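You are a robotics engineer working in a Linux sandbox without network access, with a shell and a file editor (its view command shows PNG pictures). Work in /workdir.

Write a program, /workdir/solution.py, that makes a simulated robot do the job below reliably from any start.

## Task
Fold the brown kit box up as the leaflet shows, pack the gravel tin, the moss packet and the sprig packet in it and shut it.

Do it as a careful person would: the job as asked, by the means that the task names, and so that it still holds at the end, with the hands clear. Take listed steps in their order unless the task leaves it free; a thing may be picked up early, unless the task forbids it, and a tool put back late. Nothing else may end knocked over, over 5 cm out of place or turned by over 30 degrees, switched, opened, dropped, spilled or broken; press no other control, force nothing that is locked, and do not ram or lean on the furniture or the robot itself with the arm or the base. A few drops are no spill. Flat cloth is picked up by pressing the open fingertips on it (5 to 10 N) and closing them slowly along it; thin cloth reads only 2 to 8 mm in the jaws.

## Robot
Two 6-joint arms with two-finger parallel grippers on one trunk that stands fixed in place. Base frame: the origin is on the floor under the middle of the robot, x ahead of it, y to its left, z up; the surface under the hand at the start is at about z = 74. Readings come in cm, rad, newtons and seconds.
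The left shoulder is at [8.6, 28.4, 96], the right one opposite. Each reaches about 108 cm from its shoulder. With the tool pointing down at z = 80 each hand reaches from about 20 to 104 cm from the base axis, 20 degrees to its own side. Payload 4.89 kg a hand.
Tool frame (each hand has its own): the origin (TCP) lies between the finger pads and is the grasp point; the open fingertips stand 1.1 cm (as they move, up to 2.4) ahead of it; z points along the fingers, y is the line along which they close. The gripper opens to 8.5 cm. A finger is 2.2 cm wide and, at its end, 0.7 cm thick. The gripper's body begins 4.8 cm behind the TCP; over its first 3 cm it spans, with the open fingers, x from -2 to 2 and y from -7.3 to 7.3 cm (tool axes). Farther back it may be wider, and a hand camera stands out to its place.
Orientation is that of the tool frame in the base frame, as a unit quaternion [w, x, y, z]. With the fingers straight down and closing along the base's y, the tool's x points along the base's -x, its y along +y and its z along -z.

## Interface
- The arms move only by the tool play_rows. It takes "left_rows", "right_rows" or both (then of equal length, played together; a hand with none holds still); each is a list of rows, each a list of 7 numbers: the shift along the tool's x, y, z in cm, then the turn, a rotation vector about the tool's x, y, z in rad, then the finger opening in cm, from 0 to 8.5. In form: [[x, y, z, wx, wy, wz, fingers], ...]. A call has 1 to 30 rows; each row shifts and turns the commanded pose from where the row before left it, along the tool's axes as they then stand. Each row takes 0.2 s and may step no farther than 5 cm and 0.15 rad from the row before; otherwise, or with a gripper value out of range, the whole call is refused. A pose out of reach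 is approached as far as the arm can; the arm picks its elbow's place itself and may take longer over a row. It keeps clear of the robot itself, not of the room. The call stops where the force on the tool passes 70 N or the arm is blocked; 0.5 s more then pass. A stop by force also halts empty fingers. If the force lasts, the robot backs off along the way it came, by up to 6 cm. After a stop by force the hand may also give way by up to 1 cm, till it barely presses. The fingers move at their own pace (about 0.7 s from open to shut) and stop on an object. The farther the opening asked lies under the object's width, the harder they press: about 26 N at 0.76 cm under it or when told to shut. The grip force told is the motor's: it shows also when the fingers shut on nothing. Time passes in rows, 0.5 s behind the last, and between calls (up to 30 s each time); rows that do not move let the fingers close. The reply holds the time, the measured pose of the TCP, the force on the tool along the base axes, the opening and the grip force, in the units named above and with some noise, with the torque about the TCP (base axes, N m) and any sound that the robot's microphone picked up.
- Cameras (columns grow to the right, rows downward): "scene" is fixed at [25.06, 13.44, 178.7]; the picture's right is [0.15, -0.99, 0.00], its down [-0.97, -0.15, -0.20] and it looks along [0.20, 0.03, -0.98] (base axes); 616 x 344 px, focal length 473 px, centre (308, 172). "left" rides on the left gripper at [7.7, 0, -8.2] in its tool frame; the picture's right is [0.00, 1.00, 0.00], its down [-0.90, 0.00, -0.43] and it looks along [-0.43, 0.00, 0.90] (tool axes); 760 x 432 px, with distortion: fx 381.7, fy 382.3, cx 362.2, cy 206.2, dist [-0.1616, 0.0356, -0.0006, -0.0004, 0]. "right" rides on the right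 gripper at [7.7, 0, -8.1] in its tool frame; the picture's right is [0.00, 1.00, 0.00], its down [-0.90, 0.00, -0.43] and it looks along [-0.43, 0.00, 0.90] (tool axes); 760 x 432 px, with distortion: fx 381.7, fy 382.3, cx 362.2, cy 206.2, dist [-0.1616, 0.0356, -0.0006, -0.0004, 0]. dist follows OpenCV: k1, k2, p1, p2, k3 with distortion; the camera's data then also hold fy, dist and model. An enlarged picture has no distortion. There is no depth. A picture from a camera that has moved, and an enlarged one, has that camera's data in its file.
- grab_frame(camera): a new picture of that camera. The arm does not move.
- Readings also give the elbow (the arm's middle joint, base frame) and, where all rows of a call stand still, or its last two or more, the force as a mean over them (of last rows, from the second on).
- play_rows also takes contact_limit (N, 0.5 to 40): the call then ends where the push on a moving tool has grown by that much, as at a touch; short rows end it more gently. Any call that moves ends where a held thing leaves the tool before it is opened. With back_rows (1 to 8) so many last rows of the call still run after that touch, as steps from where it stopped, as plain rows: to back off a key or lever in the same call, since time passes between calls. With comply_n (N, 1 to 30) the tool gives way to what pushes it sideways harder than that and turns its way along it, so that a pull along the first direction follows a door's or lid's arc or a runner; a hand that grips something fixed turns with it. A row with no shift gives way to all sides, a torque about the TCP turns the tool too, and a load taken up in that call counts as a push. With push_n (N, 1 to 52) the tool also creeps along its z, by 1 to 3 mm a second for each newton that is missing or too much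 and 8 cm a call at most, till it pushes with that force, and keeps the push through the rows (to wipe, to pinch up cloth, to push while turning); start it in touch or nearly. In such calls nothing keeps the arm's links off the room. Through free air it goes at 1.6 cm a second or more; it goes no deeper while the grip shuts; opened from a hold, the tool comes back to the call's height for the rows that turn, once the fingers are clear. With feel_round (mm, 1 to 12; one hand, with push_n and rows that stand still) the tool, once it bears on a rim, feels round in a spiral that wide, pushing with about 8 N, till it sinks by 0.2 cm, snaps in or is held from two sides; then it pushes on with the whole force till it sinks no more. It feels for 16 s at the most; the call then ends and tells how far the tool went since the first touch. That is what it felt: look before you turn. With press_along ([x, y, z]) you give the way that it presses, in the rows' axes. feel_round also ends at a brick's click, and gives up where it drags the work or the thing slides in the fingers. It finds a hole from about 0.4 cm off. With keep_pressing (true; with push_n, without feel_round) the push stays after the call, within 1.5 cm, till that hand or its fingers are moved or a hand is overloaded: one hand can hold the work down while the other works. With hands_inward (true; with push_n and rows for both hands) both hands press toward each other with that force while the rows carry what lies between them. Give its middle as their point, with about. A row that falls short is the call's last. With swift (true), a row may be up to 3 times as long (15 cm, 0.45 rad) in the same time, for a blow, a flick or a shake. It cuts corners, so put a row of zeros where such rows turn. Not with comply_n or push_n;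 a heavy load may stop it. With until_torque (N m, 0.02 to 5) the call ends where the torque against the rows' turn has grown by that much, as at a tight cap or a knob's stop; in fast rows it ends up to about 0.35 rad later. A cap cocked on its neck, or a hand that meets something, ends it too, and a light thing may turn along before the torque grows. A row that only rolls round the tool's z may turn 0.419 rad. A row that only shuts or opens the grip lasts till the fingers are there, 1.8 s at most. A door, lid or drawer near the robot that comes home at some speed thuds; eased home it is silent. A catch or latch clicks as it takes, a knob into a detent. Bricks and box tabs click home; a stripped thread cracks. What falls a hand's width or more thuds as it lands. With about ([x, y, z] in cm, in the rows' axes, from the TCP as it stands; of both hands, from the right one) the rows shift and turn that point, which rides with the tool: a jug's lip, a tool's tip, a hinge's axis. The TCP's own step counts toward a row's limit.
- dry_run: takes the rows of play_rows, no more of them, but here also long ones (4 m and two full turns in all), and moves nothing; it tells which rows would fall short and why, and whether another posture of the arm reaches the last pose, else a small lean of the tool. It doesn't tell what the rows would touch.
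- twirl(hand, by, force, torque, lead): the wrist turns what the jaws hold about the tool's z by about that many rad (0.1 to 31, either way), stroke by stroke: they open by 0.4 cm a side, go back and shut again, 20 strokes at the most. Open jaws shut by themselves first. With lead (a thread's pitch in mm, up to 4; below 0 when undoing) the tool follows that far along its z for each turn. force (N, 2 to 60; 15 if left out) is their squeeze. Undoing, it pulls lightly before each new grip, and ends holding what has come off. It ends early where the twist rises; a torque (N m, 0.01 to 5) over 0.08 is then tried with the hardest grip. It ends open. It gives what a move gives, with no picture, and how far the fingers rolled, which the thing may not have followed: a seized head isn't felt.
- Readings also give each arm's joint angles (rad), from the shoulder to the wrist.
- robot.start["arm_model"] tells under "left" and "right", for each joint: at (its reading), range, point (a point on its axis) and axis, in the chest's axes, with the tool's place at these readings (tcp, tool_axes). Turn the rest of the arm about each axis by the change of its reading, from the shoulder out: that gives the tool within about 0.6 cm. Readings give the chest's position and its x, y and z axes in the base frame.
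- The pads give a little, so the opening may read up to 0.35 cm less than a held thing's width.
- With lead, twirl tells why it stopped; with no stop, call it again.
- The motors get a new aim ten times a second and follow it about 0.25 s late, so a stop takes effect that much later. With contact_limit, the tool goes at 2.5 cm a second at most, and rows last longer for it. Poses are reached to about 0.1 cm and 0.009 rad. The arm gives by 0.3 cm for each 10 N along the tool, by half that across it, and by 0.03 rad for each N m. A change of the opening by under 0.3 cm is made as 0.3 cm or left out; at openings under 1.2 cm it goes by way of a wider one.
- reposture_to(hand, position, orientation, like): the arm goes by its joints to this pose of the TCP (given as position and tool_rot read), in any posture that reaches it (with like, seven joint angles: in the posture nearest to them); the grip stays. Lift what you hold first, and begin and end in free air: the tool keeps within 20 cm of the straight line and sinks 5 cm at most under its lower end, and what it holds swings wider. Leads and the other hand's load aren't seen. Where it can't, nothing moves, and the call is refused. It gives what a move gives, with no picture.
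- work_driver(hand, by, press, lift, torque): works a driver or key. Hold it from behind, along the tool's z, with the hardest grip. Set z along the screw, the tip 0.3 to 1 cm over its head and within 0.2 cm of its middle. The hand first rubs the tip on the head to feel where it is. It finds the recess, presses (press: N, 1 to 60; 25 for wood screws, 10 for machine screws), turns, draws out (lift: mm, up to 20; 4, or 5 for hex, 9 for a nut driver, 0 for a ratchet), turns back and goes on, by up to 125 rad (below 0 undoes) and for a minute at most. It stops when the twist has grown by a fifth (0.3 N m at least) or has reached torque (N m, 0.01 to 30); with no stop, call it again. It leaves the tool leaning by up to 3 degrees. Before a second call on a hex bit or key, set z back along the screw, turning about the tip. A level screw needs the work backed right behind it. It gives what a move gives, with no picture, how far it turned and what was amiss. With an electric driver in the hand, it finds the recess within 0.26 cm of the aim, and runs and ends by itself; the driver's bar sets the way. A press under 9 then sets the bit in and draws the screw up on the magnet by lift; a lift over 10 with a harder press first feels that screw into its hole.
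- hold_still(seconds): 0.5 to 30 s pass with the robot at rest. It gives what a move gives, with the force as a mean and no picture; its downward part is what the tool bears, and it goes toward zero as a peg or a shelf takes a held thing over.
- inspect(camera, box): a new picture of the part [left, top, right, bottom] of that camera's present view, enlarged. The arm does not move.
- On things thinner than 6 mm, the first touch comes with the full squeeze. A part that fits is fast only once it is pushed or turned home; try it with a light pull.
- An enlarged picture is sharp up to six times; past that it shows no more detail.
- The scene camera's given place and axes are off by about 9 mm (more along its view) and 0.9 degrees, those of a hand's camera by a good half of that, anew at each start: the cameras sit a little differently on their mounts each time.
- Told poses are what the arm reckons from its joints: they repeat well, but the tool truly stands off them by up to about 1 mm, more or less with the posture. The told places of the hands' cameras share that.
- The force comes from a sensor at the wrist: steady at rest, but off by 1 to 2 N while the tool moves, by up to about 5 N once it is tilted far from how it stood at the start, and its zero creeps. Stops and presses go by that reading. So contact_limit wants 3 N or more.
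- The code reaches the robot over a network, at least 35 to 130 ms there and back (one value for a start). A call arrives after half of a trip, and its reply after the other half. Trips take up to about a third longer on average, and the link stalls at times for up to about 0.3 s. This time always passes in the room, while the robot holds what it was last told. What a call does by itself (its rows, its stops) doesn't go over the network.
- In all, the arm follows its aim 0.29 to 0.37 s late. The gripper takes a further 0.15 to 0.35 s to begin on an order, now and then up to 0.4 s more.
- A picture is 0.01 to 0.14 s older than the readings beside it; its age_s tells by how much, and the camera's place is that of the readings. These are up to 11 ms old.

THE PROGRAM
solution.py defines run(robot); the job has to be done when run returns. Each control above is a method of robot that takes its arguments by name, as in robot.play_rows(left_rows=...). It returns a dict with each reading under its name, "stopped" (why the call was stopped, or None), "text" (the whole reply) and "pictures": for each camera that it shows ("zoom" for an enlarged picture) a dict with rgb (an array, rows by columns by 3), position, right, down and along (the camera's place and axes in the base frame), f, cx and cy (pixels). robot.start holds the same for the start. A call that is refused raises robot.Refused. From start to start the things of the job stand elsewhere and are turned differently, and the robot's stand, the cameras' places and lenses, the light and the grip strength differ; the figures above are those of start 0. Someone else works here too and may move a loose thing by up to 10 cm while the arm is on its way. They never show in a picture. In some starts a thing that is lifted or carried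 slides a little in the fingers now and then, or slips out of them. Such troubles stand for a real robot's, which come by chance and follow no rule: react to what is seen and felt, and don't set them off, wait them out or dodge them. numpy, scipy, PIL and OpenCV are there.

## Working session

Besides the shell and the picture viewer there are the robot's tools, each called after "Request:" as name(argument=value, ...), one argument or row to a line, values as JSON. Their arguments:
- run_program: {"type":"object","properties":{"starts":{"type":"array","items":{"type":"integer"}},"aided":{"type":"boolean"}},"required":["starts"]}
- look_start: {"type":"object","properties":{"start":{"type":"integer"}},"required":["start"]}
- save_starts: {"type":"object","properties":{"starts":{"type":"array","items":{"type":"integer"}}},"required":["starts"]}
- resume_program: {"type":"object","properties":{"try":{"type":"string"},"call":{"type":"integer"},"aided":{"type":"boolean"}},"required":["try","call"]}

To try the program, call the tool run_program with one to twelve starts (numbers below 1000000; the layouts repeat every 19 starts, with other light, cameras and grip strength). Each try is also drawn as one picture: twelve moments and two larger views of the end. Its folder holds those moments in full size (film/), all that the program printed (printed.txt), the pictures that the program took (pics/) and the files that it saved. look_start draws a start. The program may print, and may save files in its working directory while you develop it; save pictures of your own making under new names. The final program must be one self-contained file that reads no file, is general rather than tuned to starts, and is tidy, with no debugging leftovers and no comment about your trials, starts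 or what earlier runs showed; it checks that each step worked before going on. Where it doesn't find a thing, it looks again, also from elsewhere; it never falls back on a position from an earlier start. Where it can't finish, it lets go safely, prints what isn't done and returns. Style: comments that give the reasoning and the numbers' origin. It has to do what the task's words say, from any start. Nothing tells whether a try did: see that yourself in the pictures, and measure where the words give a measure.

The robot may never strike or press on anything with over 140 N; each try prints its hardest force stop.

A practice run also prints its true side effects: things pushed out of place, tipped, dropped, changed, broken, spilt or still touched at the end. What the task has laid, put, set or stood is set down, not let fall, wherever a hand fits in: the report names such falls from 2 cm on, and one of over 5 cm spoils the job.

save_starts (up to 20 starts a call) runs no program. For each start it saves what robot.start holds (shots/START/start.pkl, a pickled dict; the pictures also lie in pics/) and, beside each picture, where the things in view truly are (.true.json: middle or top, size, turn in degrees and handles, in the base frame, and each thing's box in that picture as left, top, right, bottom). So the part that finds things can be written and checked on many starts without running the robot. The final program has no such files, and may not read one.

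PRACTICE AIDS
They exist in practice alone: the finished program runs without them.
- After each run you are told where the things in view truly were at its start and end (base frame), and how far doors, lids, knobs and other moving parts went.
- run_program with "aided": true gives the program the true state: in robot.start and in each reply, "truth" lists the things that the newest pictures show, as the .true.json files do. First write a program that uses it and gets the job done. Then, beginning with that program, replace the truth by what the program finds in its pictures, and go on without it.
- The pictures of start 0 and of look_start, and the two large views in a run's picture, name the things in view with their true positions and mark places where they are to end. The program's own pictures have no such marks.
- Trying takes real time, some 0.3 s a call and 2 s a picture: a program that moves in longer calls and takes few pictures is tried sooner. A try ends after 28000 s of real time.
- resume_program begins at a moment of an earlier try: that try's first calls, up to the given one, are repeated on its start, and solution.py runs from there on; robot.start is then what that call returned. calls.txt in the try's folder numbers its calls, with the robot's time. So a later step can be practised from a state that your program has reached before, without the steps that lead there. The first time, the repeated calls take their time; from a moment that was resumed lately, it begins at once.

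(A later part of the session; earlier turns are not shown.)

Request:
run_program(
  starts=[1,2,3,4,5,15],
  aided=true,
)

```text
start 1: the program ran to its end; ended at 727 s after 353 calls; force stops 0; side effects: none; picture: runs/073_start1/film.png
truly, at the start (base frame, cm): brown kit box middle [39.5, 20.8, 74.1], turned 13.0 degrees; gravel tin middle [27.6, -5.4, 75.0], turned -50.0 degrees; brown kit box inside top [39.4, 21.0, 74.3], turned 13.0 degrees; moss packet middle [38.3, -8.5, 75.0], turned -53.0 degrees; sprig packet middle [56.5, -13.6, 75.0], turned -90.0 degrees; leaflet middle [73.6, 33.8, 87.3], turned -98.0 degrees; brown kit box right side middle [51.0, 23.6, 74.1], turned to 0.0 degrees (shut 90.0, open 0.0); brown kit box right back ear middle [48.1, 35.5, 74.1], turned to 0.0 degrees (shut 90.0, open 0.0); brown kit box right front ear middle [53.8, 11.7, 74.1], turned to -0.0 degrees (shut 90.0, open 0.0); brown kit box right lid wing middle [44.3, 47.2, 74.1], turned to 0.0 degrees (shut 90.0, open 0.0); brown kit box back wall middle [36.6, 32.8, 74.1], turned to -0.0 degrees (shut 90.0, open 0.0); brown kit box front wall middle [42.3, 8.8, 74.1], turned to -0.0 degrees (shut 90.0, open 0.0); brown kit box inner wall middle [43.7, 3.1, 74.1], turned to -0.0 degrees (shut 90.0, open 0.0); brown kit box lid middle [33.9, 44.3, 74.1], turned to 0.0 degrees (shut 90.0, open 0.0); brown kit box wall top middle [43.0, 5.9, 74.1], turned to -0.0 degrees (shut 90.0, open 0.0)
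truly, at the end (base frame, cm): brown kit box wall top middle [43.6, -17.1, 79.4], turned to 94.3 degrees (shut 90.0, open 0.0); brown kit box front wall middle [43.6, -17.4, 76.8], turned to 89.5 degrees (shut 90.0, open 0.0); brown kit box lid flap middle [43.6, -16.3, 77.0], turned to 85.4 degrees (shut 90.0, open 0.0); brown kit box inner wall middle [43.6, -16.7, 76.8], turned to 86.1 degrees (shut 90.0, open 0.0); brown kit box lid middle [43.7, -7.0, 79.3], turned to 93.2 degrees (shut 90.0, open 0.0); brown kit box right lid wing middle [52.4, -7.4, 77.2], turned to 90.6 degrees (shut 90.0, open 0.0); brown kit box right side middle [52.8, -7.8, 76.8], turned to 89.7 degrees (shut 90.0, open 0.0); brown kit box left lid wing middle [35.0, -7.3, 77.2], turned to 90.7 degrees (shut 90.0, open 0.0); brown kit box left side middle [34.5, -7.7, 76.8], turned to 89.8 degrees (shut 90.0, open 0.0); brown kit box back wall middle [43.7, 2.0, 76.8], turned to 87.7 degrees (shut 90.0, open 0.0); leaflet middle [73.6, 33.8, 87.3], turned -98.0 degrees
truly, parts that move: brown kit box right side turns from 90 (shut) to 0 (open) degrees: 0 at the start, 0 to 133 on the way, 89.7 at the end; brown kit box right back ear turns from 90 (shut) to 0 (open) degrees: 0 at the start, -0.2 to 149.6 on the way, 89.5 at the end; brown kit box right front ear turns from 90 (shut) to 0 (open) degrees: -0 at the start, -0 to 138.7 on the way, 89.6 at the end; brown kit box right lid wing turns from 90 (shut) to 0 (open) degrees: 0 at the start, 0 to 155.5 on the way, 90.6 at the end; brown kit box back wall turns from 90 (shut) to 0 (open) degrees: -0 at the start, -0.2 to 90.6 on the way, 87.7 at the end; brown kit box front wall turns from 90 (shut) to 0 (open) degrees: -0 at the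 start, -0 to 91.2 on the way, 89.5 at the end; brown kit box inner wall turns from 90 (shut) to 0 (open) degrees: -0 at the start, -0.1 to 109.1 on the way, 86.1 at the end; brown kit box lid turns from 90 (shut) to 0 (open) degrees: 0 at the start, -2.5 to 93.2 on the way, 93.2 at the end
The box is folded, packed and shut.
end 353 calls 727 s sim, 482 s real  NS=90 FS=90 NFE=90 FFE=90 NBE=90 FBE=90 FW=90 WT=94 IW=86 BW=88 LID=93 NW=91 FWG=91 FL=85

start 2: the program ran to its end; ended at 761 s after 372 calls; force stops 0; side effects: none; picture: runs/073_start2/film.png
truly, at the start (base frame, cm): brown kit box middle [38.6, -2.1, 74.1], turned -2.0 degrees; gravel tin middle [53.0, -34.9, 75.0], turned 10.0 degrees; brown kit box inside top [38.6, -1.9, 74.3], turned -2.0 degrees; moss packet middle [32.3, -33.3, 75.0], turned -73.0 degrees; sprig packet middle [59.2, -15.0, 75.0], turned -122.0 degrees; brown kit box right side middle [50.4, -2.6, 74.1], turned to 0.0 degrees (shut 90.0, open 0.0); brown kit box right back ear middle [50.9, 9.7, 74.1], turned to 0.0 degrees (shut 90.0, open 0.0); brown kit box right front ear middle [50.0, -14.8, 74.1], turned to -0.0 degrees (shut 90.0, open 0.0); leaflet middle [72.2, 20.8, 87.3], turned -86.0 degrees; brown kit box back wall middle [39.1, 10.2, 74.1], turned to -0.0 degrees (shut 90.0, open 0.0); brown kit box front wall middle [38.2, -14.4, 74.1], turned to -0.0 degrees (shut 90.0, open 0.0); brown kit box wall top middle [38.1, -17.4, 74.1], turned to -0.0 degrees (shut 90.0, open 0.0); brown kit box right lid wing middle [50.3, 21.9, 74.1], turned to 0.0 degrees (shut 90.0, open 0.0); brown kit box inner wall middle [38.0, -20.4, 74.1], turned to -0.0 degrees (shut 90.0, open 0.0); brown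 kit box lid middle [39.5, 22.0, 74.1], turned to 0.0 degrees (shut 90.0, open 0.0); brown kit box left side middle [26.8, -1.7, 74.1], turned to 0.0 degrees (shut 90.0, open 0.0)
truly, at the end (base frame, cm): brown kit box wall top middle [43.8, -17.2, 79.4], turned to 92.5 degrees (shut 90.0, open 0.0); brown kit box front wall middle [43.8, -17.5, 76.8], turned to 89.5 degrees (shut 90.0, open 0.0); brown kit box lid flap middle [43.8, -16.4, 77.0], turned to 85.6 degrees (shut 90.0, open 0.0); brown kit box inner wall middle [43.8, -16.9, 76.8], turned to 87.9 degrees (shut 90.0, open 0.0); brown kit box lid middle [43.8, -7.2, 79.3], turned to 93.0 degrees (shut 90.0, open 0.0); brown kit box right lid wing middle [52.5, -7.5, 77.2], turned to 90.0 degrees (shut 90.0, open 0.0); brown kit box right side middle [53.0, -7.9, 76.8], turned to 89.5 degrees (shut 90.0, open 0.0); brown kit box left lid wing middle [35.1, -7.5, 77.2], turned to 90.0 degrees (shut 90.0, open 0.0); brown kit box left side middle [34.7, -7.8, 76.8], turned to 89.5 degrees (shut 90.0, open 0.0); brown kit box back wall middle [43.9, 1.9, 76.8], turned to 87.6 degrees (shut 90.0, open 0.0); leaflet middle [72.2, 20.8, 87.3], turned -86.0 degrees
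truly, parts that move: brown kit box right side turns from 90 (shut) to 0 (open) degrees: 0 at the start, 0 to 130.8 on the way, 89.5 at the end; brown kit box right back ear turns from 90 (shut) to 0 (open) degrees: 0 at the start, 0 to 148 on the way, 89.5 at the end; brown kit box right front ear turns from 90 (shut) to 0 (open) degrees: -0 at the start, -0 to 137.9 on the way, 89.6 at the end; brown kit box back wall turns from 90 (shut) to 0 (open) degrees: -0 at the start, -0.2 to 90.8 on the way, 87.6 at the end; brown kit box front wall turns from 90 (shut) to 0 (open) degrees: -0 at the start, -0 to 91.2 on the way, 89.5 at the end; brown kit box wall top turns from 90 (shut) to 0 (open) degrees: -0 at the start, -0 to 96.7 on the way, 92.5 at the end; brown kit box right lid wing turns from 90 (shut) to 0 (open) degrees: 0 at the start, 0 to 154.5 on the way, 90 at the end; brown kit box inner wall turns from 90 (shut) to 0 (open) degrees: -0 at the start, -0 to 109 on the way, 87.9 at the end
The box is folded, packed and shut.
end 372 calls 761 s sim, 493 s real  NS=90 FS=90 NFE=90 FFE=90 NBE=90 FBE=90 FW=90 WT=92 IW=88 BW=88 LID=93 NW=90 FWG=90 FL=86

start 3: the program ran to its end; ended at 766 s after 401 calls; force stops 0; side effects: none; picture: runs/073_start3/film.png
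truly, at the start (base frame, cm): brown kit box middle [42.6, 21.5, 74.1], turned 0.0 degrees; gravel tin middle [31.8, -11.2, 75.0], turned -170.0 degrees; brown kit box inside top [42.6, 21.7, 74.3], turned 0.0 degrees; moss packet middle [42.3, -6.9, 75.0], turned -5.0 degrees; sprig packet middle [63.5, -7.7, 75.0], turned 9.0 degrees; leaflet middle [75.3, 36.8, 87.3], turned -91.0 degrees; brown kit box right back ear middle [54.4, 33.8, 74.1], turned to 0.0 degrees (shut 90.0, open 0.0); brown kit box right lid wing middle [53.3, 46.0, 74.1], turned to 0.0 degrees (shut 90.0, open 0.0); brown kit box right side middle [54.4, 21.5, 74.1], turned to 0.0 degrees (shut 90.0, open 0.0); brown kit box inner wall middle [42.6, 3.2, 74.1], turned to -0.0 degrees (shut 90.0, open 0.0); brown kit box back wall middle [42.6, 33.8, 74.1], turned to -0.0 degrees (shut 90.0, open 0.0); brown kit box right front ear middle [54.4, 9.3, 74.1], turned to -0.0 degrees (shut 90.0, open 0.0); brown kit box wall top middle [42.6, 6.2, 74.1], turned to -0.0 degrees (shut 90.0, open 0.0); brown kit box lid middle [42.6, 45.6, 74.1], turned to 0.0 degrees (shut 90.0, open 0.0); brown kit box front wall middle [42.6, 9.2, 74.1], turned to -0.0 degrees (shut 90.0, open 0.0); brown kit box lid flap middle [42.5, 57.0, 74.1], turned to 0.0 degrees (shut 90.0, open 0.0)
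truly, at the end (base frame, cm): brown kit box middle [46.5, -28.4, 74.1], turned 3.0 degrees; gravel tin middle [50.9, -30.6, 75.3], turned -167.0 degrees; brown kit box inside top [46.5, -28.2, 74.3], turned 3.0 degrees; moss packet middle [43.6, -31.1, 75.3], turned 4.0 degrees; sprig packet middle [46.1, -24.3, 75.3], turned 3.0 degrees; brown kit box lid flap middle [44.5, 4.4, 82.5], turned to 62.7 degrees (shut 90.0, open 0.0); brown kit box wall top middle [47.1, -37.7, 79.5], turned to 90.3 degrees (shut 90.0, open 0.0); brown kit box right back ear middle [52.2, -18.6, 76.8], turned to 87.3 degrees (shut 90.0, open 0.0); brown kit box right side middle [55.7, -27.9, 76.8], turned to 89.6 degrees (shut 90.0, open 0.0); brown kit box left back ear middle [39.7, -19.4, 76.8], turned to 88.8 degrees (shut 90.0, open 0.0); brown kit box left side middle [37.3, -29.0, 76.8], turned to 89.3 degrees (shut 90.0, open 0.0); brown kit box inner wall middle [47.0, -37.4, 76.8], turned to 88.9 degrees (shut 90.0, open 0.0); brown kit box back wall middle [45.8, -16.2, 75.0], turned to 17.5 degrees (shut 90.0, open 0.0); brown kit box front wall middle [47.1, -38.1, 76.8], turned to 89.5 degrees (shut 90.0, open 0.0); brown kit box right front ear middle [53.3, -37.4, 76.8], turned to 89.6 degrees (shut 90.0, open 0.0); brown kit box right lid wing middle [53.7, -4.5, 80.2], turned to 92.5 degrees (shut 90.0, open 0.0)
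truly, parts that move: brown kit box right back ear turns from 90 (shut) to 0 (open) degrees: 0 at the start, 0 to 149.1 on the way, 87.3 at the end; brown kit box right lid wing turns from 90 (shut) to 0 (open) degrees: 0 at the start, 0 to 157.4 on the way, 92.5 at the end; brown kit box right side turns from 90 (shut) to 0 (open) degrees: 0 at the start, 0 to 131.5 on the way, 89.6 at the end; brown kit box inner wall turns from 90 (shut) to 0 (open) degrees: -0 at the start, -0 to 110.5 on the way, 88.9 at the end; brown kit box back wall turns from 90 (shut) to 0 (open) degrees: -0 at the start, -0.2 to 90.5 on the way, 17.5 at the end; brown kit box right front ear turns from 90 (shut) to 0 (open) degrees: -0 at the start, -0 to 138 on the way, 89.6 at the end; brown kit box wall top turns from 90 (shut) to 0 (open) degrees: -0 at the start, -0 to 97 on the way, 90.3 at the end; brown kit box lid turns from 90 (shut) to 0 (open) degrees: 0 at the start, -2.9 to 8.7 on the way, -2.8 at the end
Trouble in shut: the box is not seen where and as it should be
Trouble in shut: the box is not seen where and as it should be
Trouble in shut: the box is not seen where and as it should be
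Trouble in shut: the box is not seen where and as it should be
Not done: shut
end 401 calls 766 s sim, 488 s real  NS=89 FS=90 NFE=90 FFE=90 NBE=89 FBE=87 FW=90 WT=90 IW=89 BW=18 LID=-3 NW=91 FWG=92 FL=63

start 4: the program ran to its end; ended at 708 s after 351 calls; force stops 0; side effects: none; picture: runs/073_start4/film.png
truly, at the start (base frame, cm): brown kit box middle [50.2, 21.1, 74.1], turned -5.0 degrees; gravel tin middle [36.2, -7.8, 75.0], turned 49.0 degrees; brown kit box inside top [50.2, 21.3, 74.3], turned -5.0 degrees; moss packet middle [58.9, -16.5, 75.0], turned 57.0 degrees; sprig packet middle [55.9, -6.0, 75.0], turned 153.0 degrees; brown kit box right back ear middle [62.9, 32.4, 74.1], turned to 0.0 degrees (shut 90.0, open 0.0); brown kit box back wall middle [51.2, 33.4, 74.1], turned to -0.0 degrees (shut 90.0, open 0.0); brown kit box right lid wing middle [62.9, 44.6, 74.1], turned to 0.0 degrees (shut 90.0, open 0.0); brown kit box right side middle [61.9, 20.1, 74.1], turned to 0.0 degrees (shut 90.0, open 0.0); brown kit box lid middle [52.2, 45.2, 74.1], turned to 0.0 degrees (shut 90.0, open 0.0); leaflet middle [83.7, 18.7, 87.3], turned -98.0 degrees; brown kit box inner wall middle [48.7, 2.9, 74.1], turned to -0.0 degrees (shut 90.0, open 0.0); brown kit box left back ear middle [39.4, 34.3, 74.1], turned to 0.0 degrees (shut 90.0, open 0.0); brown kit box right front ear middle [60.9, 7.9, 74.1], turned to -0.0 degrees (shut 90.0, open 0.0); brown kit box wall top middle [48.9, 5.9, 74.1], turned to -0.0 degrees (shut 90.0, open 0.0); brown kit box left lid wing middle [41.4, 46.4, 74.1], turned to 0.0 degrees (shut 90.0, open 0.0)
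truly, at the end (base frame, cm): brown kit box wall top middle [49.1, -17.2, 79.4], turned to 94.2 degrees (shut 90.0, open 0.0); brown kit box front wall middle [49.1, -17.5, 76.8], turned to 89.5 degrees (shut 90.0, open 0.0); brown kit box lid flap middle [49.1, -16.4, 76.9], turned to 85.3 degrees (shut 90.0, open 0.0); brown kit box inner wall middle [49.1, -16.8, 76.8], turned to 86.1 degrees (shut 90.0, open 0.0); brown kit box lid middle [49.2, -7.1, 79.3], turned to 93.4 degrees (shut 90.0, open 0.0); brown kit box right lid wing middle [57.8, -7.5, 77.2], turned to 90.8 degrees (shut 90.0, open 0.0); brown kit box right side middle [58.3, -7.9, 76.8], turned to 89.8 degrees (shut 90.0, open 0.0); brown kit box left lid wing middle [40.5, -7.4, 77.2], turned to 90.0 degrees (shut 90.0, open 0.0); brown kit box left side middle [40.0, -7.8, 76.8], turned to 89.7 degrees (shut 90.0, open 0.0); brown kit box back wall middle [49.2, 1.9, 76.8], turned to 87.7 degrees (shut 90.0, open 0.0); leaflet middle [83.7, 18.7, 87.3], turned -98.0 degrees
truly, parts that move: brown kit box right back ear turns from 90 (shut) to 0 (open) degrees: 0 at the start, -0.2 to 148.2 on the way, 89.5 at the end; brown kit box back wall turns from 90 (shut) to 0 (open) degrees: -0 at the start, -0.2 to 90.5 on the way, 87.7 at the end; brown kit box right lid wing turns from 90 (shut) to 0 (open) degrees: 0 at the start, 0 to 155.9 on the way, 90.8 at the end; brown kit box right side turns from 90 (shut) to 0 (open) degrees: 0 at the start, 0 to 133.8 on the way, 89.8 at the end; brown kit box lid turns from 90 (shut) to 0 (open) degrees: 0 at the start, -2.5 to 93.4 on the way, 93.4 at the end; brown kit box inner wall turns from 90 (shut) to 0 (open) degrees: -0 at the start, -0.1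 to 109.2 on the way, 86.1 at the end; brown kit box left back ear turns from 90 (shut) to 0 (open) degrees: 0 at the start, 0 to 150.5 on the way, 89.5 at the end; brown kit box right front ear turns from 90 (shut) to 0 (open) degrees: -0 at the start, -0 to 139.3 on the way, 89.6 at the end
The box is folded, packed and shut.
end 351 calls 708 s sim, 467 s real  NS=90 FS=90 NFE=90 FFE=90 NBE=90 FBE=90 FW=90 WT=94 IW=86 BW=88 LID=93 NW=90 FWG=91 FL=85

start 5: the program ran to its end; ended at 1091 s after 621 calls; force stops 0; side effects: none; picture: runs/073_start5/film.png
truly, at the start (base frame, cm): brown kit box middle [47.5, 17.7, 74.1], turned -1.0 degrees; gravel tin middle [47.8, -10.8, 75.0], turned -151.0 degrees; brown kit box inside top [47.5, 17.9, 74.3], turned -1.0 degrees; moss packet middle [35.1, -12.2, 75.0], turned 57.0 degrees; sprig packet middle [62.3, -18.6, 75.0], turned 15.0 degrees; brown kit box right back ear middle [59.6, 29.7, 74.1], turned to 0.0 degrees (shut 90.0, open 0.0); leaflet middle [78.4, 16.1, 87.3], turned -103.0 degrees; brown kit box right lid wing middle [58.8, 41.9, 74.1], turned to 0.0 degrees (shut 90.0, open 0.0); brown kit box back wall middle [47.8, 30.0, 74.1], turned to -0.0 degrees (shut 90.0, open 0.0); brown kit box right front ear middle [59.1, 5.2, 74.1], turned to -0.0 degrees (shut 90.0, open 0.0); brown kit box right side middle [59.3, 17.5, 74.1], turned to 0.0 degrees (shut 90.0, open 0.0); brown kit box inner wall middle [47.1, -0.6, 74.1], turned to -0.0 degrees (shut 90.0, open 0.0); brown kit box lid middle [48.0, 41.8, 74.1], turned to 0.0 degrees (shut 90.0, open 0.0); brown kit box wall top middle [47.2, 2.4, 74.1], turned to -0.0 degrees (shut 90.0, open 0.0); brown kit box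 front wall middle [47.3, 5.4, 74.1], turned to -0.0 degrees (shut 90.0, open 0.0); brown kit box lid flap middle [48.2, 53.2, 74.1], turned to 0.0 degrees (shut 90.0, open 0.0)
truly, at the end (base frame, cm): brown kit box wall top middle [46.1, -17.0, 79.4], turned to 94.2 degrees (shut 90.0, open 0.0); brown kit box front wall middle [46.1, -17.3, 76.8], turned to 89.5 degrees (shut 90.0, open 0.0); brown kit box lid flap middle [46.1, -16.2, 76.9], turned to 85.1 degrees (shut 90.0, open 0.0); brown kit box inner wall middle [46.1, -16.6, 76.8], turned to 86.2 degrees (shut 90.0, open 0.0); brown kit box lid middle [46.1, -6.9, 79.3], turned to 93.4 degrees (shut 90.0, open 0.0); brown kit box right lid wing middle [54.8, -7.3, 77.2], turned to 90.4 degrees (shut 90.0, open 0.0); brown kit box right side middle [55.3, -7.7, 76.8], turned to 89.7 degrees (shut 90.0, open 0.0); brown kit box left lid wing middle [37.4, -7.2, 77.2], turned to 89.9 degrees (shut 90.0, open 0.0); brown kit box left side middle [36.9, -7.6, 76.8], turned to 89.7 degrees (shut 90.0, open 0.0); brown kit box back wall middle [46.1, 2.1, 76.8], turned to 87.7 degrees (shut 90.0, open 0.0); leaflet middle [79.7, 16.1, 87.3], turned -100.0 degrees
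truly, parts that move: brown kit box right back ear turns from 90 (shut) to 0 (open) degrees: 0 at the start, 0 to 147.9 on the way, 89.5 at the end; brown kit box right lid wing turns from 90 (shut) to 0 (open) degrees: 0 at the start, 0 to 155.3 on the way, 90.4 at the end; brown kit box back wall turns from 90 (shut) to 0 (open) degrees: -0 at the start, -0.2 to 90.6 on the way, 87.7 at the end; brown kit box right front ear turns from 90 (shut) to 0 (open) degrees: -0 at the start, -0 to 138 on the way, 89.6 at the end; brown kit box right side turns from 90 (shut) to 0 (open) degrees: 0 at the start, 0 to 131.2 on the way, 89.7 at the end; brown kit box inner wall turns from 90 (shut) to 0 (open) degrees: -0 at the start, -0 to 109.2 on the way, 86.2 at the end; brown kit box lid turns from 90 (shut) to 0 (open) degrees: 0 at the start, -2.4 to 93.4 on the way, 93.4 at the end; brown kit box wall top turns from 90 (shut) to 0 (open) degrees: -0 at the start, -0 to 97.1 on the way, 94.2 at the end
Trying again: a finger has landed on something beside the gravel tin
Trying again: a finger has landed on something beside the gravel tin
Trying again: a finger has landed on something beside the gravel tin
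Trying again: a finger has landed on something beside the gravel tin
Trying again: a finger has landed on something beside the gravel tin
Trying again: a finger has landed on something beside the gravel tin
Trouble in pack: the gravel tin does not get into the box
Trying again: a finger has landed on something beside the gravel tin
Trying again: a finger has landed on something beside the gravel tin
Trying again: a finger has landed on something beside the gravel tin
Trying again: a finger has landed on something beside the gravel tin
Trying again: a finger has landed on something beside the gravel tin
Trying again: a finger has landed on something beside the gravel tin
Trouble in pack: the gravel tin does not get into the box
Trying again: a finger has landed on something beside the gravel tin
The box is folded, packed and shut.
end 621 calls 1091 s sim, 637 s real  NS=90 FS=90 NFE=90 FFE=90 NBE=90 FBE=90 FW=90 WT=94 IW=86 BW=88 LID=93 NW=90 FWG=90 FL=85

start 15: the program ran to its end; ended at 834 s after 437 calls; force stops 0; side effects: none; picture: runs/073_start15/film.png
truly, at the start (base frame, cm): brown kit box middle [49.5, 11.6, 74.1], turned 23.0 degrees; gravel tin middle [44.3, -18.8, 75.0], turned 84.0 degrees; brown kit box inside top [49.4, 11.8, 74.3], turned 23.0 degrees; moss packet middle [61.5, -25.1, 75.0], turned -62.0 degrees; sprig packet middle [71.5, -23.5, 75.0], turned 159.0 degrees; brown kit box right side middle [60.3, 16.3, 74.1], turned to 0.0 degrees (shut 90.0, open 0.0); leaflet middle [86.2, 13.7, 87.3], turned -88.0 degrees; brown kit box right front ear middle [65.2, 5.1, 74.1], turned to -0.0 degrees (shut 90.0, open 0.0); brown kit box right back ear middle [55.4, 27.6, 74.1], turned to 0.0 degrees (shut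 90.0, open 0.0); brown kit box front wall middle [54.4, 0.3, 74.1], turned to -0.0 degrees (shut 90.0, open 0.0); brown kit box back wall middle [44.6, 23.0, 74.1], turned to -0.0 degrees (shut 90.0, open 0.0); brown kit box wall top middle [55.5, -2.4, 74.1], turned to -0.0 degrees (shut 90.0, open 0.0); brown kit box inner wall middle [56.7, -5.1, 74.1], turned to -0.0 degrees (shut 90.0, open 0.0); brown kit box left front ear middle [43.5, -4.3, 74.1], turned to -0.0 degrees (shut 90.0, open 0.0); brown kit box right lid wing middle [49.6, 38.4, 74.1], turned to 0.0 degrees (shut 90.0, open 0.0); brown kit box left side middle [38.6, 7.0, 74.1], turned to 0.0 degrees (shut 90.0, open 0.0)
truly, at the end (base frame, cm): brown kit box middle [55.0, -28.3, 74.1], turned 3.0 degrees; gravel tin middle [59.6, -30.7, 75.3], turned 85.0 degrees; brown kit box inside top [55.0, -28.1, 74.3], turned 3.0 degrees; moss packet middle [52.0, -30.9, 75.3], turned 2.0 degrees; sprig packet middle [54.4, -24.3, 75.3], turned -177.0 degrees; brown kit box lid flap middle [53.3, 4.5, 82.7], turned to 62.3 degrees (shut 90.0, open 0.0); brown kit box wall top middle [55.5, -37.7, 79.5], turned to 90.4 degrees (shut 90.0, open 0.0); brown kit box right back ear middle [60.7, -18.5, 76.8], turned to 87.2 degrees (shut 90.0, open 0.0); brown kit box right side middle [64.1, -27.8, 76.8], turned to 89.7 degrees (shut 90.0, open 0.0); brown kit box left back ear middle [48.3, -19.2, 76.8], turned to 88.1 degrees (shut 90.0, open 0.0); brown kit box left side middle [45.8, -28.8, 76.8], turned to 89.2 degrees (shut 90.0, open 0.0); brown kit box back wall middle [54.4, -16.1, 75.0], turned to 17.9 degrees (shut 90.0, open 0.0); brown kit box inner wall middle [55.4, -37.3, 76.8], turned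 to 88.9 degrees (shut 90.0, open 0.0); brown kit box front wall middle [55.5, -38.0, 76.8], turned to 89.5 degrees (shut 90.0, open 0.0); brown kit box right lid wing middle [62.4, -4.5, 80.3], turned to 91.8 degrees (shut 90.0, open 0.0); brown kit box left lid wing middle [45.1, -5.4, 80.3], turned to 90.0 degrees (shut 90.0, open 0.0)
truly, parts that move: brown kit box right side turns from 90 (shut) to 0 (open) degrees: 0 at the start, 0 to 133.1 on the way, 89.7 at the end; brown kit box right front ear turns from 90 (shut) to 0 (open) degrees: -0 at the start, -0 to 137.3 on the way, 89.6 at the end; brown kit box right back ear turns from 90 (shut) to 0 (open) degrees: 0 at the start, -0.2 to 149.1 on the way, 87.2 at the end; brown kit box front wall turns from 90 (shut) to 0 (open) degrees: -0 at the start, -0 to 91.2 on the way, 89.5 at the end; brown kit box back wall turns from 90 (shut) to 0 (open) degrees: -0 at the start, -0.2 to 90.5 on the way, 17.9 at the end; brown kit box wall top turns from 90 (shut) to 0 (open) degrees: -0 at the start, -0 to 97.4 on the way, 90.4 at the end; brown kit box inner wall turns from 90 (shut) to 0 (open) degrees: -0 at the start, -0.1 to 109.4 on the way, 88.9 at the end; brown kit box left front ear turns from 90 (shut) to 0 (open) degrees: -0 at the start, -0 to 137.8 on the way, 89.6 at the end
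Trying again: the moss packet is not between the fingers
Trouble in shut: the box is not seen where and as it should be
Trouble in shut: the box is not seen where and as it should be
Trouble in shut: the box is not seen where and as it should be
Trouble in shut: the box is not seen where and as it should be
Not done: shut
end 437 calls 834 s sim, 541 s real  NS=89 FS=90 NFE=90 FFE=90 NBE=88 FBE=87 FW=90 WT=90 IW=89 BW=18 LID=-3 NW=90 FWG=92 FL=62
```

```bash
cd /workdir
sed -n '/== shut/,$p' runs/073_start3/log.txt | cut -c1-170 | head -12;  grep -B8 "== shut" runs/073_start3/log.txt | head -9 | cut -c1-150; echo; sed -n '/== pack/,$p' runs/073_start5/log.txt | grep -E "gravel|STOP" | cut -c1-140 | head -24
```

```text
== shut call 305 NS=89 FS=90 NFE=90 FFE=90 NBE=88 FBE=87 FW=90 WT=92 IW=87 NW=91 FWG=93 FL=62
 306   628 play l[ 2.04 28.   27.89] w8.52 F[0 0 2] r[  2.19 -13.95  27.99] w8.52 F[1 1 0]
 307   630 hold
   #47 fit_box [45.93 -8.06 -0.75] z73.99 err [-0.    0.03 -0.08] back wall=-2/0.2 lid=3/-0.2 
 310   633 play r[ 0.04 -9.3  11.44] w3.00 F[0 0 0]
 311   634 hold
 312   639 play r[ 0.08 -9.35  2.28] w3.00 F[1 0 0]
 313   641 play r[ 0.09 -9.33  2.33] w0.96 F[0 0 0] IW=88
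 314   643 play l[ 0.02 40.02 10.07] w0.00 F[ 0 -1  1] LID=-1
 315   644 hold
 316   645 play l[-0.01 36.94  2.02] w0.00 F[0 0 0]
 317   647 play r[ 0.04 -9.87  2.36] w0.96 F[0 0 1] off[ 0.   -0.3  -0.55] tilt11
 298   610 play l[-1.33 27.96  2.29] w8.55 F[ 0 -2  6] NW=155
 299   616 hold
 300   619 play l[-5.92 28.03  9.33] w8.52 F[0 0 1] NW=91
 301   621 play l[-0.09 42.01 16.95] w8.52 F[0 0 1]
 302   622 hold
   #46 fit_box [45.9  -8.2  -0.81] z73.99 err [-0.02 -0.11 -0.26] near wing=92/91.4 
 304   623 play r[-0.15 19.71  5.36] w4.83 F[0 0 1] STOP stopped in row 2 (right hand): the held thing left the tool; the comma
 305   625 play r[-0.19 19.66 12.55] w5.13 F[-1  0  1]
== shut call 305 NS=89 FS=90 NFE=90 FFE=90 NBE=88 FBE=87 FW=90 WT=92 IW=87 NW=91 FWG=93 FL=62

   #24 find_item gravel tin [ 48.88 -10.48   0.  ] err [  1.08   0.32 -29.  ] 
   #27 find_item gravel tin [ 48.88 -10.48   0.  ] err [  1.08   0.32 -29.  ] 
   #31 find_item gravel tin [ 48.88 -10.48   0.  ] err [  1.08   0.32 -29.  ] 
   #34 find_item gravel tin [67.6  -1.63  0.  ] err [ 19.8    9.17 -29.  ] 
   #38 find_item gravel tin [67.58 -0.04  0.  ] err [ 19.78  10.76 -29.  ] 
 235   465 play r[ 21.05 -22.46   5.36] w7.80 F[0 0 0] STOP touch
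   #41 find_item gravel tin [67.62 -0.17  0.  ] err [ 19.82  10.63 -29.  ] 
   #45 find_item gravel tin [67.62 -0.21  0.  ] err [ 19.82  10.59 -29.  ] 
 252   488 play r[ 21.1  -22.59   5.34] w7.80 F[0 1 0] STOP touch
   #48 find_item gravel tin [67.69 -0.24  0.  ] err [ 19.89  10.56 -29.  ] 
   #52 find_item gravel tin [67.72 -0.25  0.  ] err [ 19.92  10.55 -29.  ] 
 269   510 play r[ 21.24 -22.69   5.46] w7.80 F[1 0 0] STOP touch
   #55 find_item gravel tin [67.78 -0.25  0.  ] err [ 19.98  10.55 -29.  ] 
   #59 find_item gravel tin [67.78 -0.27  0.  ] err [ 19.98  10.53 -29.  ] 
 286   536 play r[ 21.29 -22.12   7.26] w0.00 F[0 1 0] STOP touch
   #62 find_item gravel tin [67.83 -0.29  0.  ] err [ 20.03  10.51 -29.  ] 
 295   549 play r[ 21.31 -22.67   5.27] w7.85 F[1 1 0] STOP touch
   #65 find_item gravel tin [68.02 -0.34  0.  ] err [ 20.22  10.46 -29.  ] 
   #69 find_item gravel tin [68.06 -0.32  0.  ] err [ 20.26  10.48 -29.  ] 
 312   571 play r[ 21.52 -22.73   5.33] w7.85 F[0 1 0] STOP touch
   #72 find_item gravel tin [68.27 -0.41  0.  ] err [ 20.47  10.39 -29.  ] 
   #76 find_item gravel tin [68.29 -0.36  0.  ] err [ 20.49  10.44 -29.  ] 
 329   594 play r[ 21.77 -22.79   5.47] w7.85 F[0 1 0] STOP touch
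   #79 find_item gravel tin [68.36 -0.39  0.  ] err [ 20.56  10.41 -29.  ] 
```

```bash
cd /workdir && wc -l src/*.py dev/*
```

```text
    93 src/a_head.py
   167 src/b_arms.py
    92 src/c_shapes.py
   187 src/d_eyes.py
   148 src/e_scene.py
   748 src/f_job.py
   106 dev/base.py
    25 dev/cal2.py
    28 dev/collect.py
    27 dev/cols.py
    19 dev/data.py
    35 dev/kin.py
    19 dev/lay.py
     3 dev/lg.sh
    15 dev/mont.py
    21 dev/outl.py
    23 dev/outl2.py
    21 dev/rect.py
    23 dev/replay.py
     1 dev/stepnames.txt
   217 dev/steps.py
    18 dev/t1.py
    21 dev/t2.py
    30 dev/t2_046.py
    21 dev/t2_050.py
    23 dev/vt.py
    18 dev/xp.sh
   112 dev/z_debug.py
  2261 total
```

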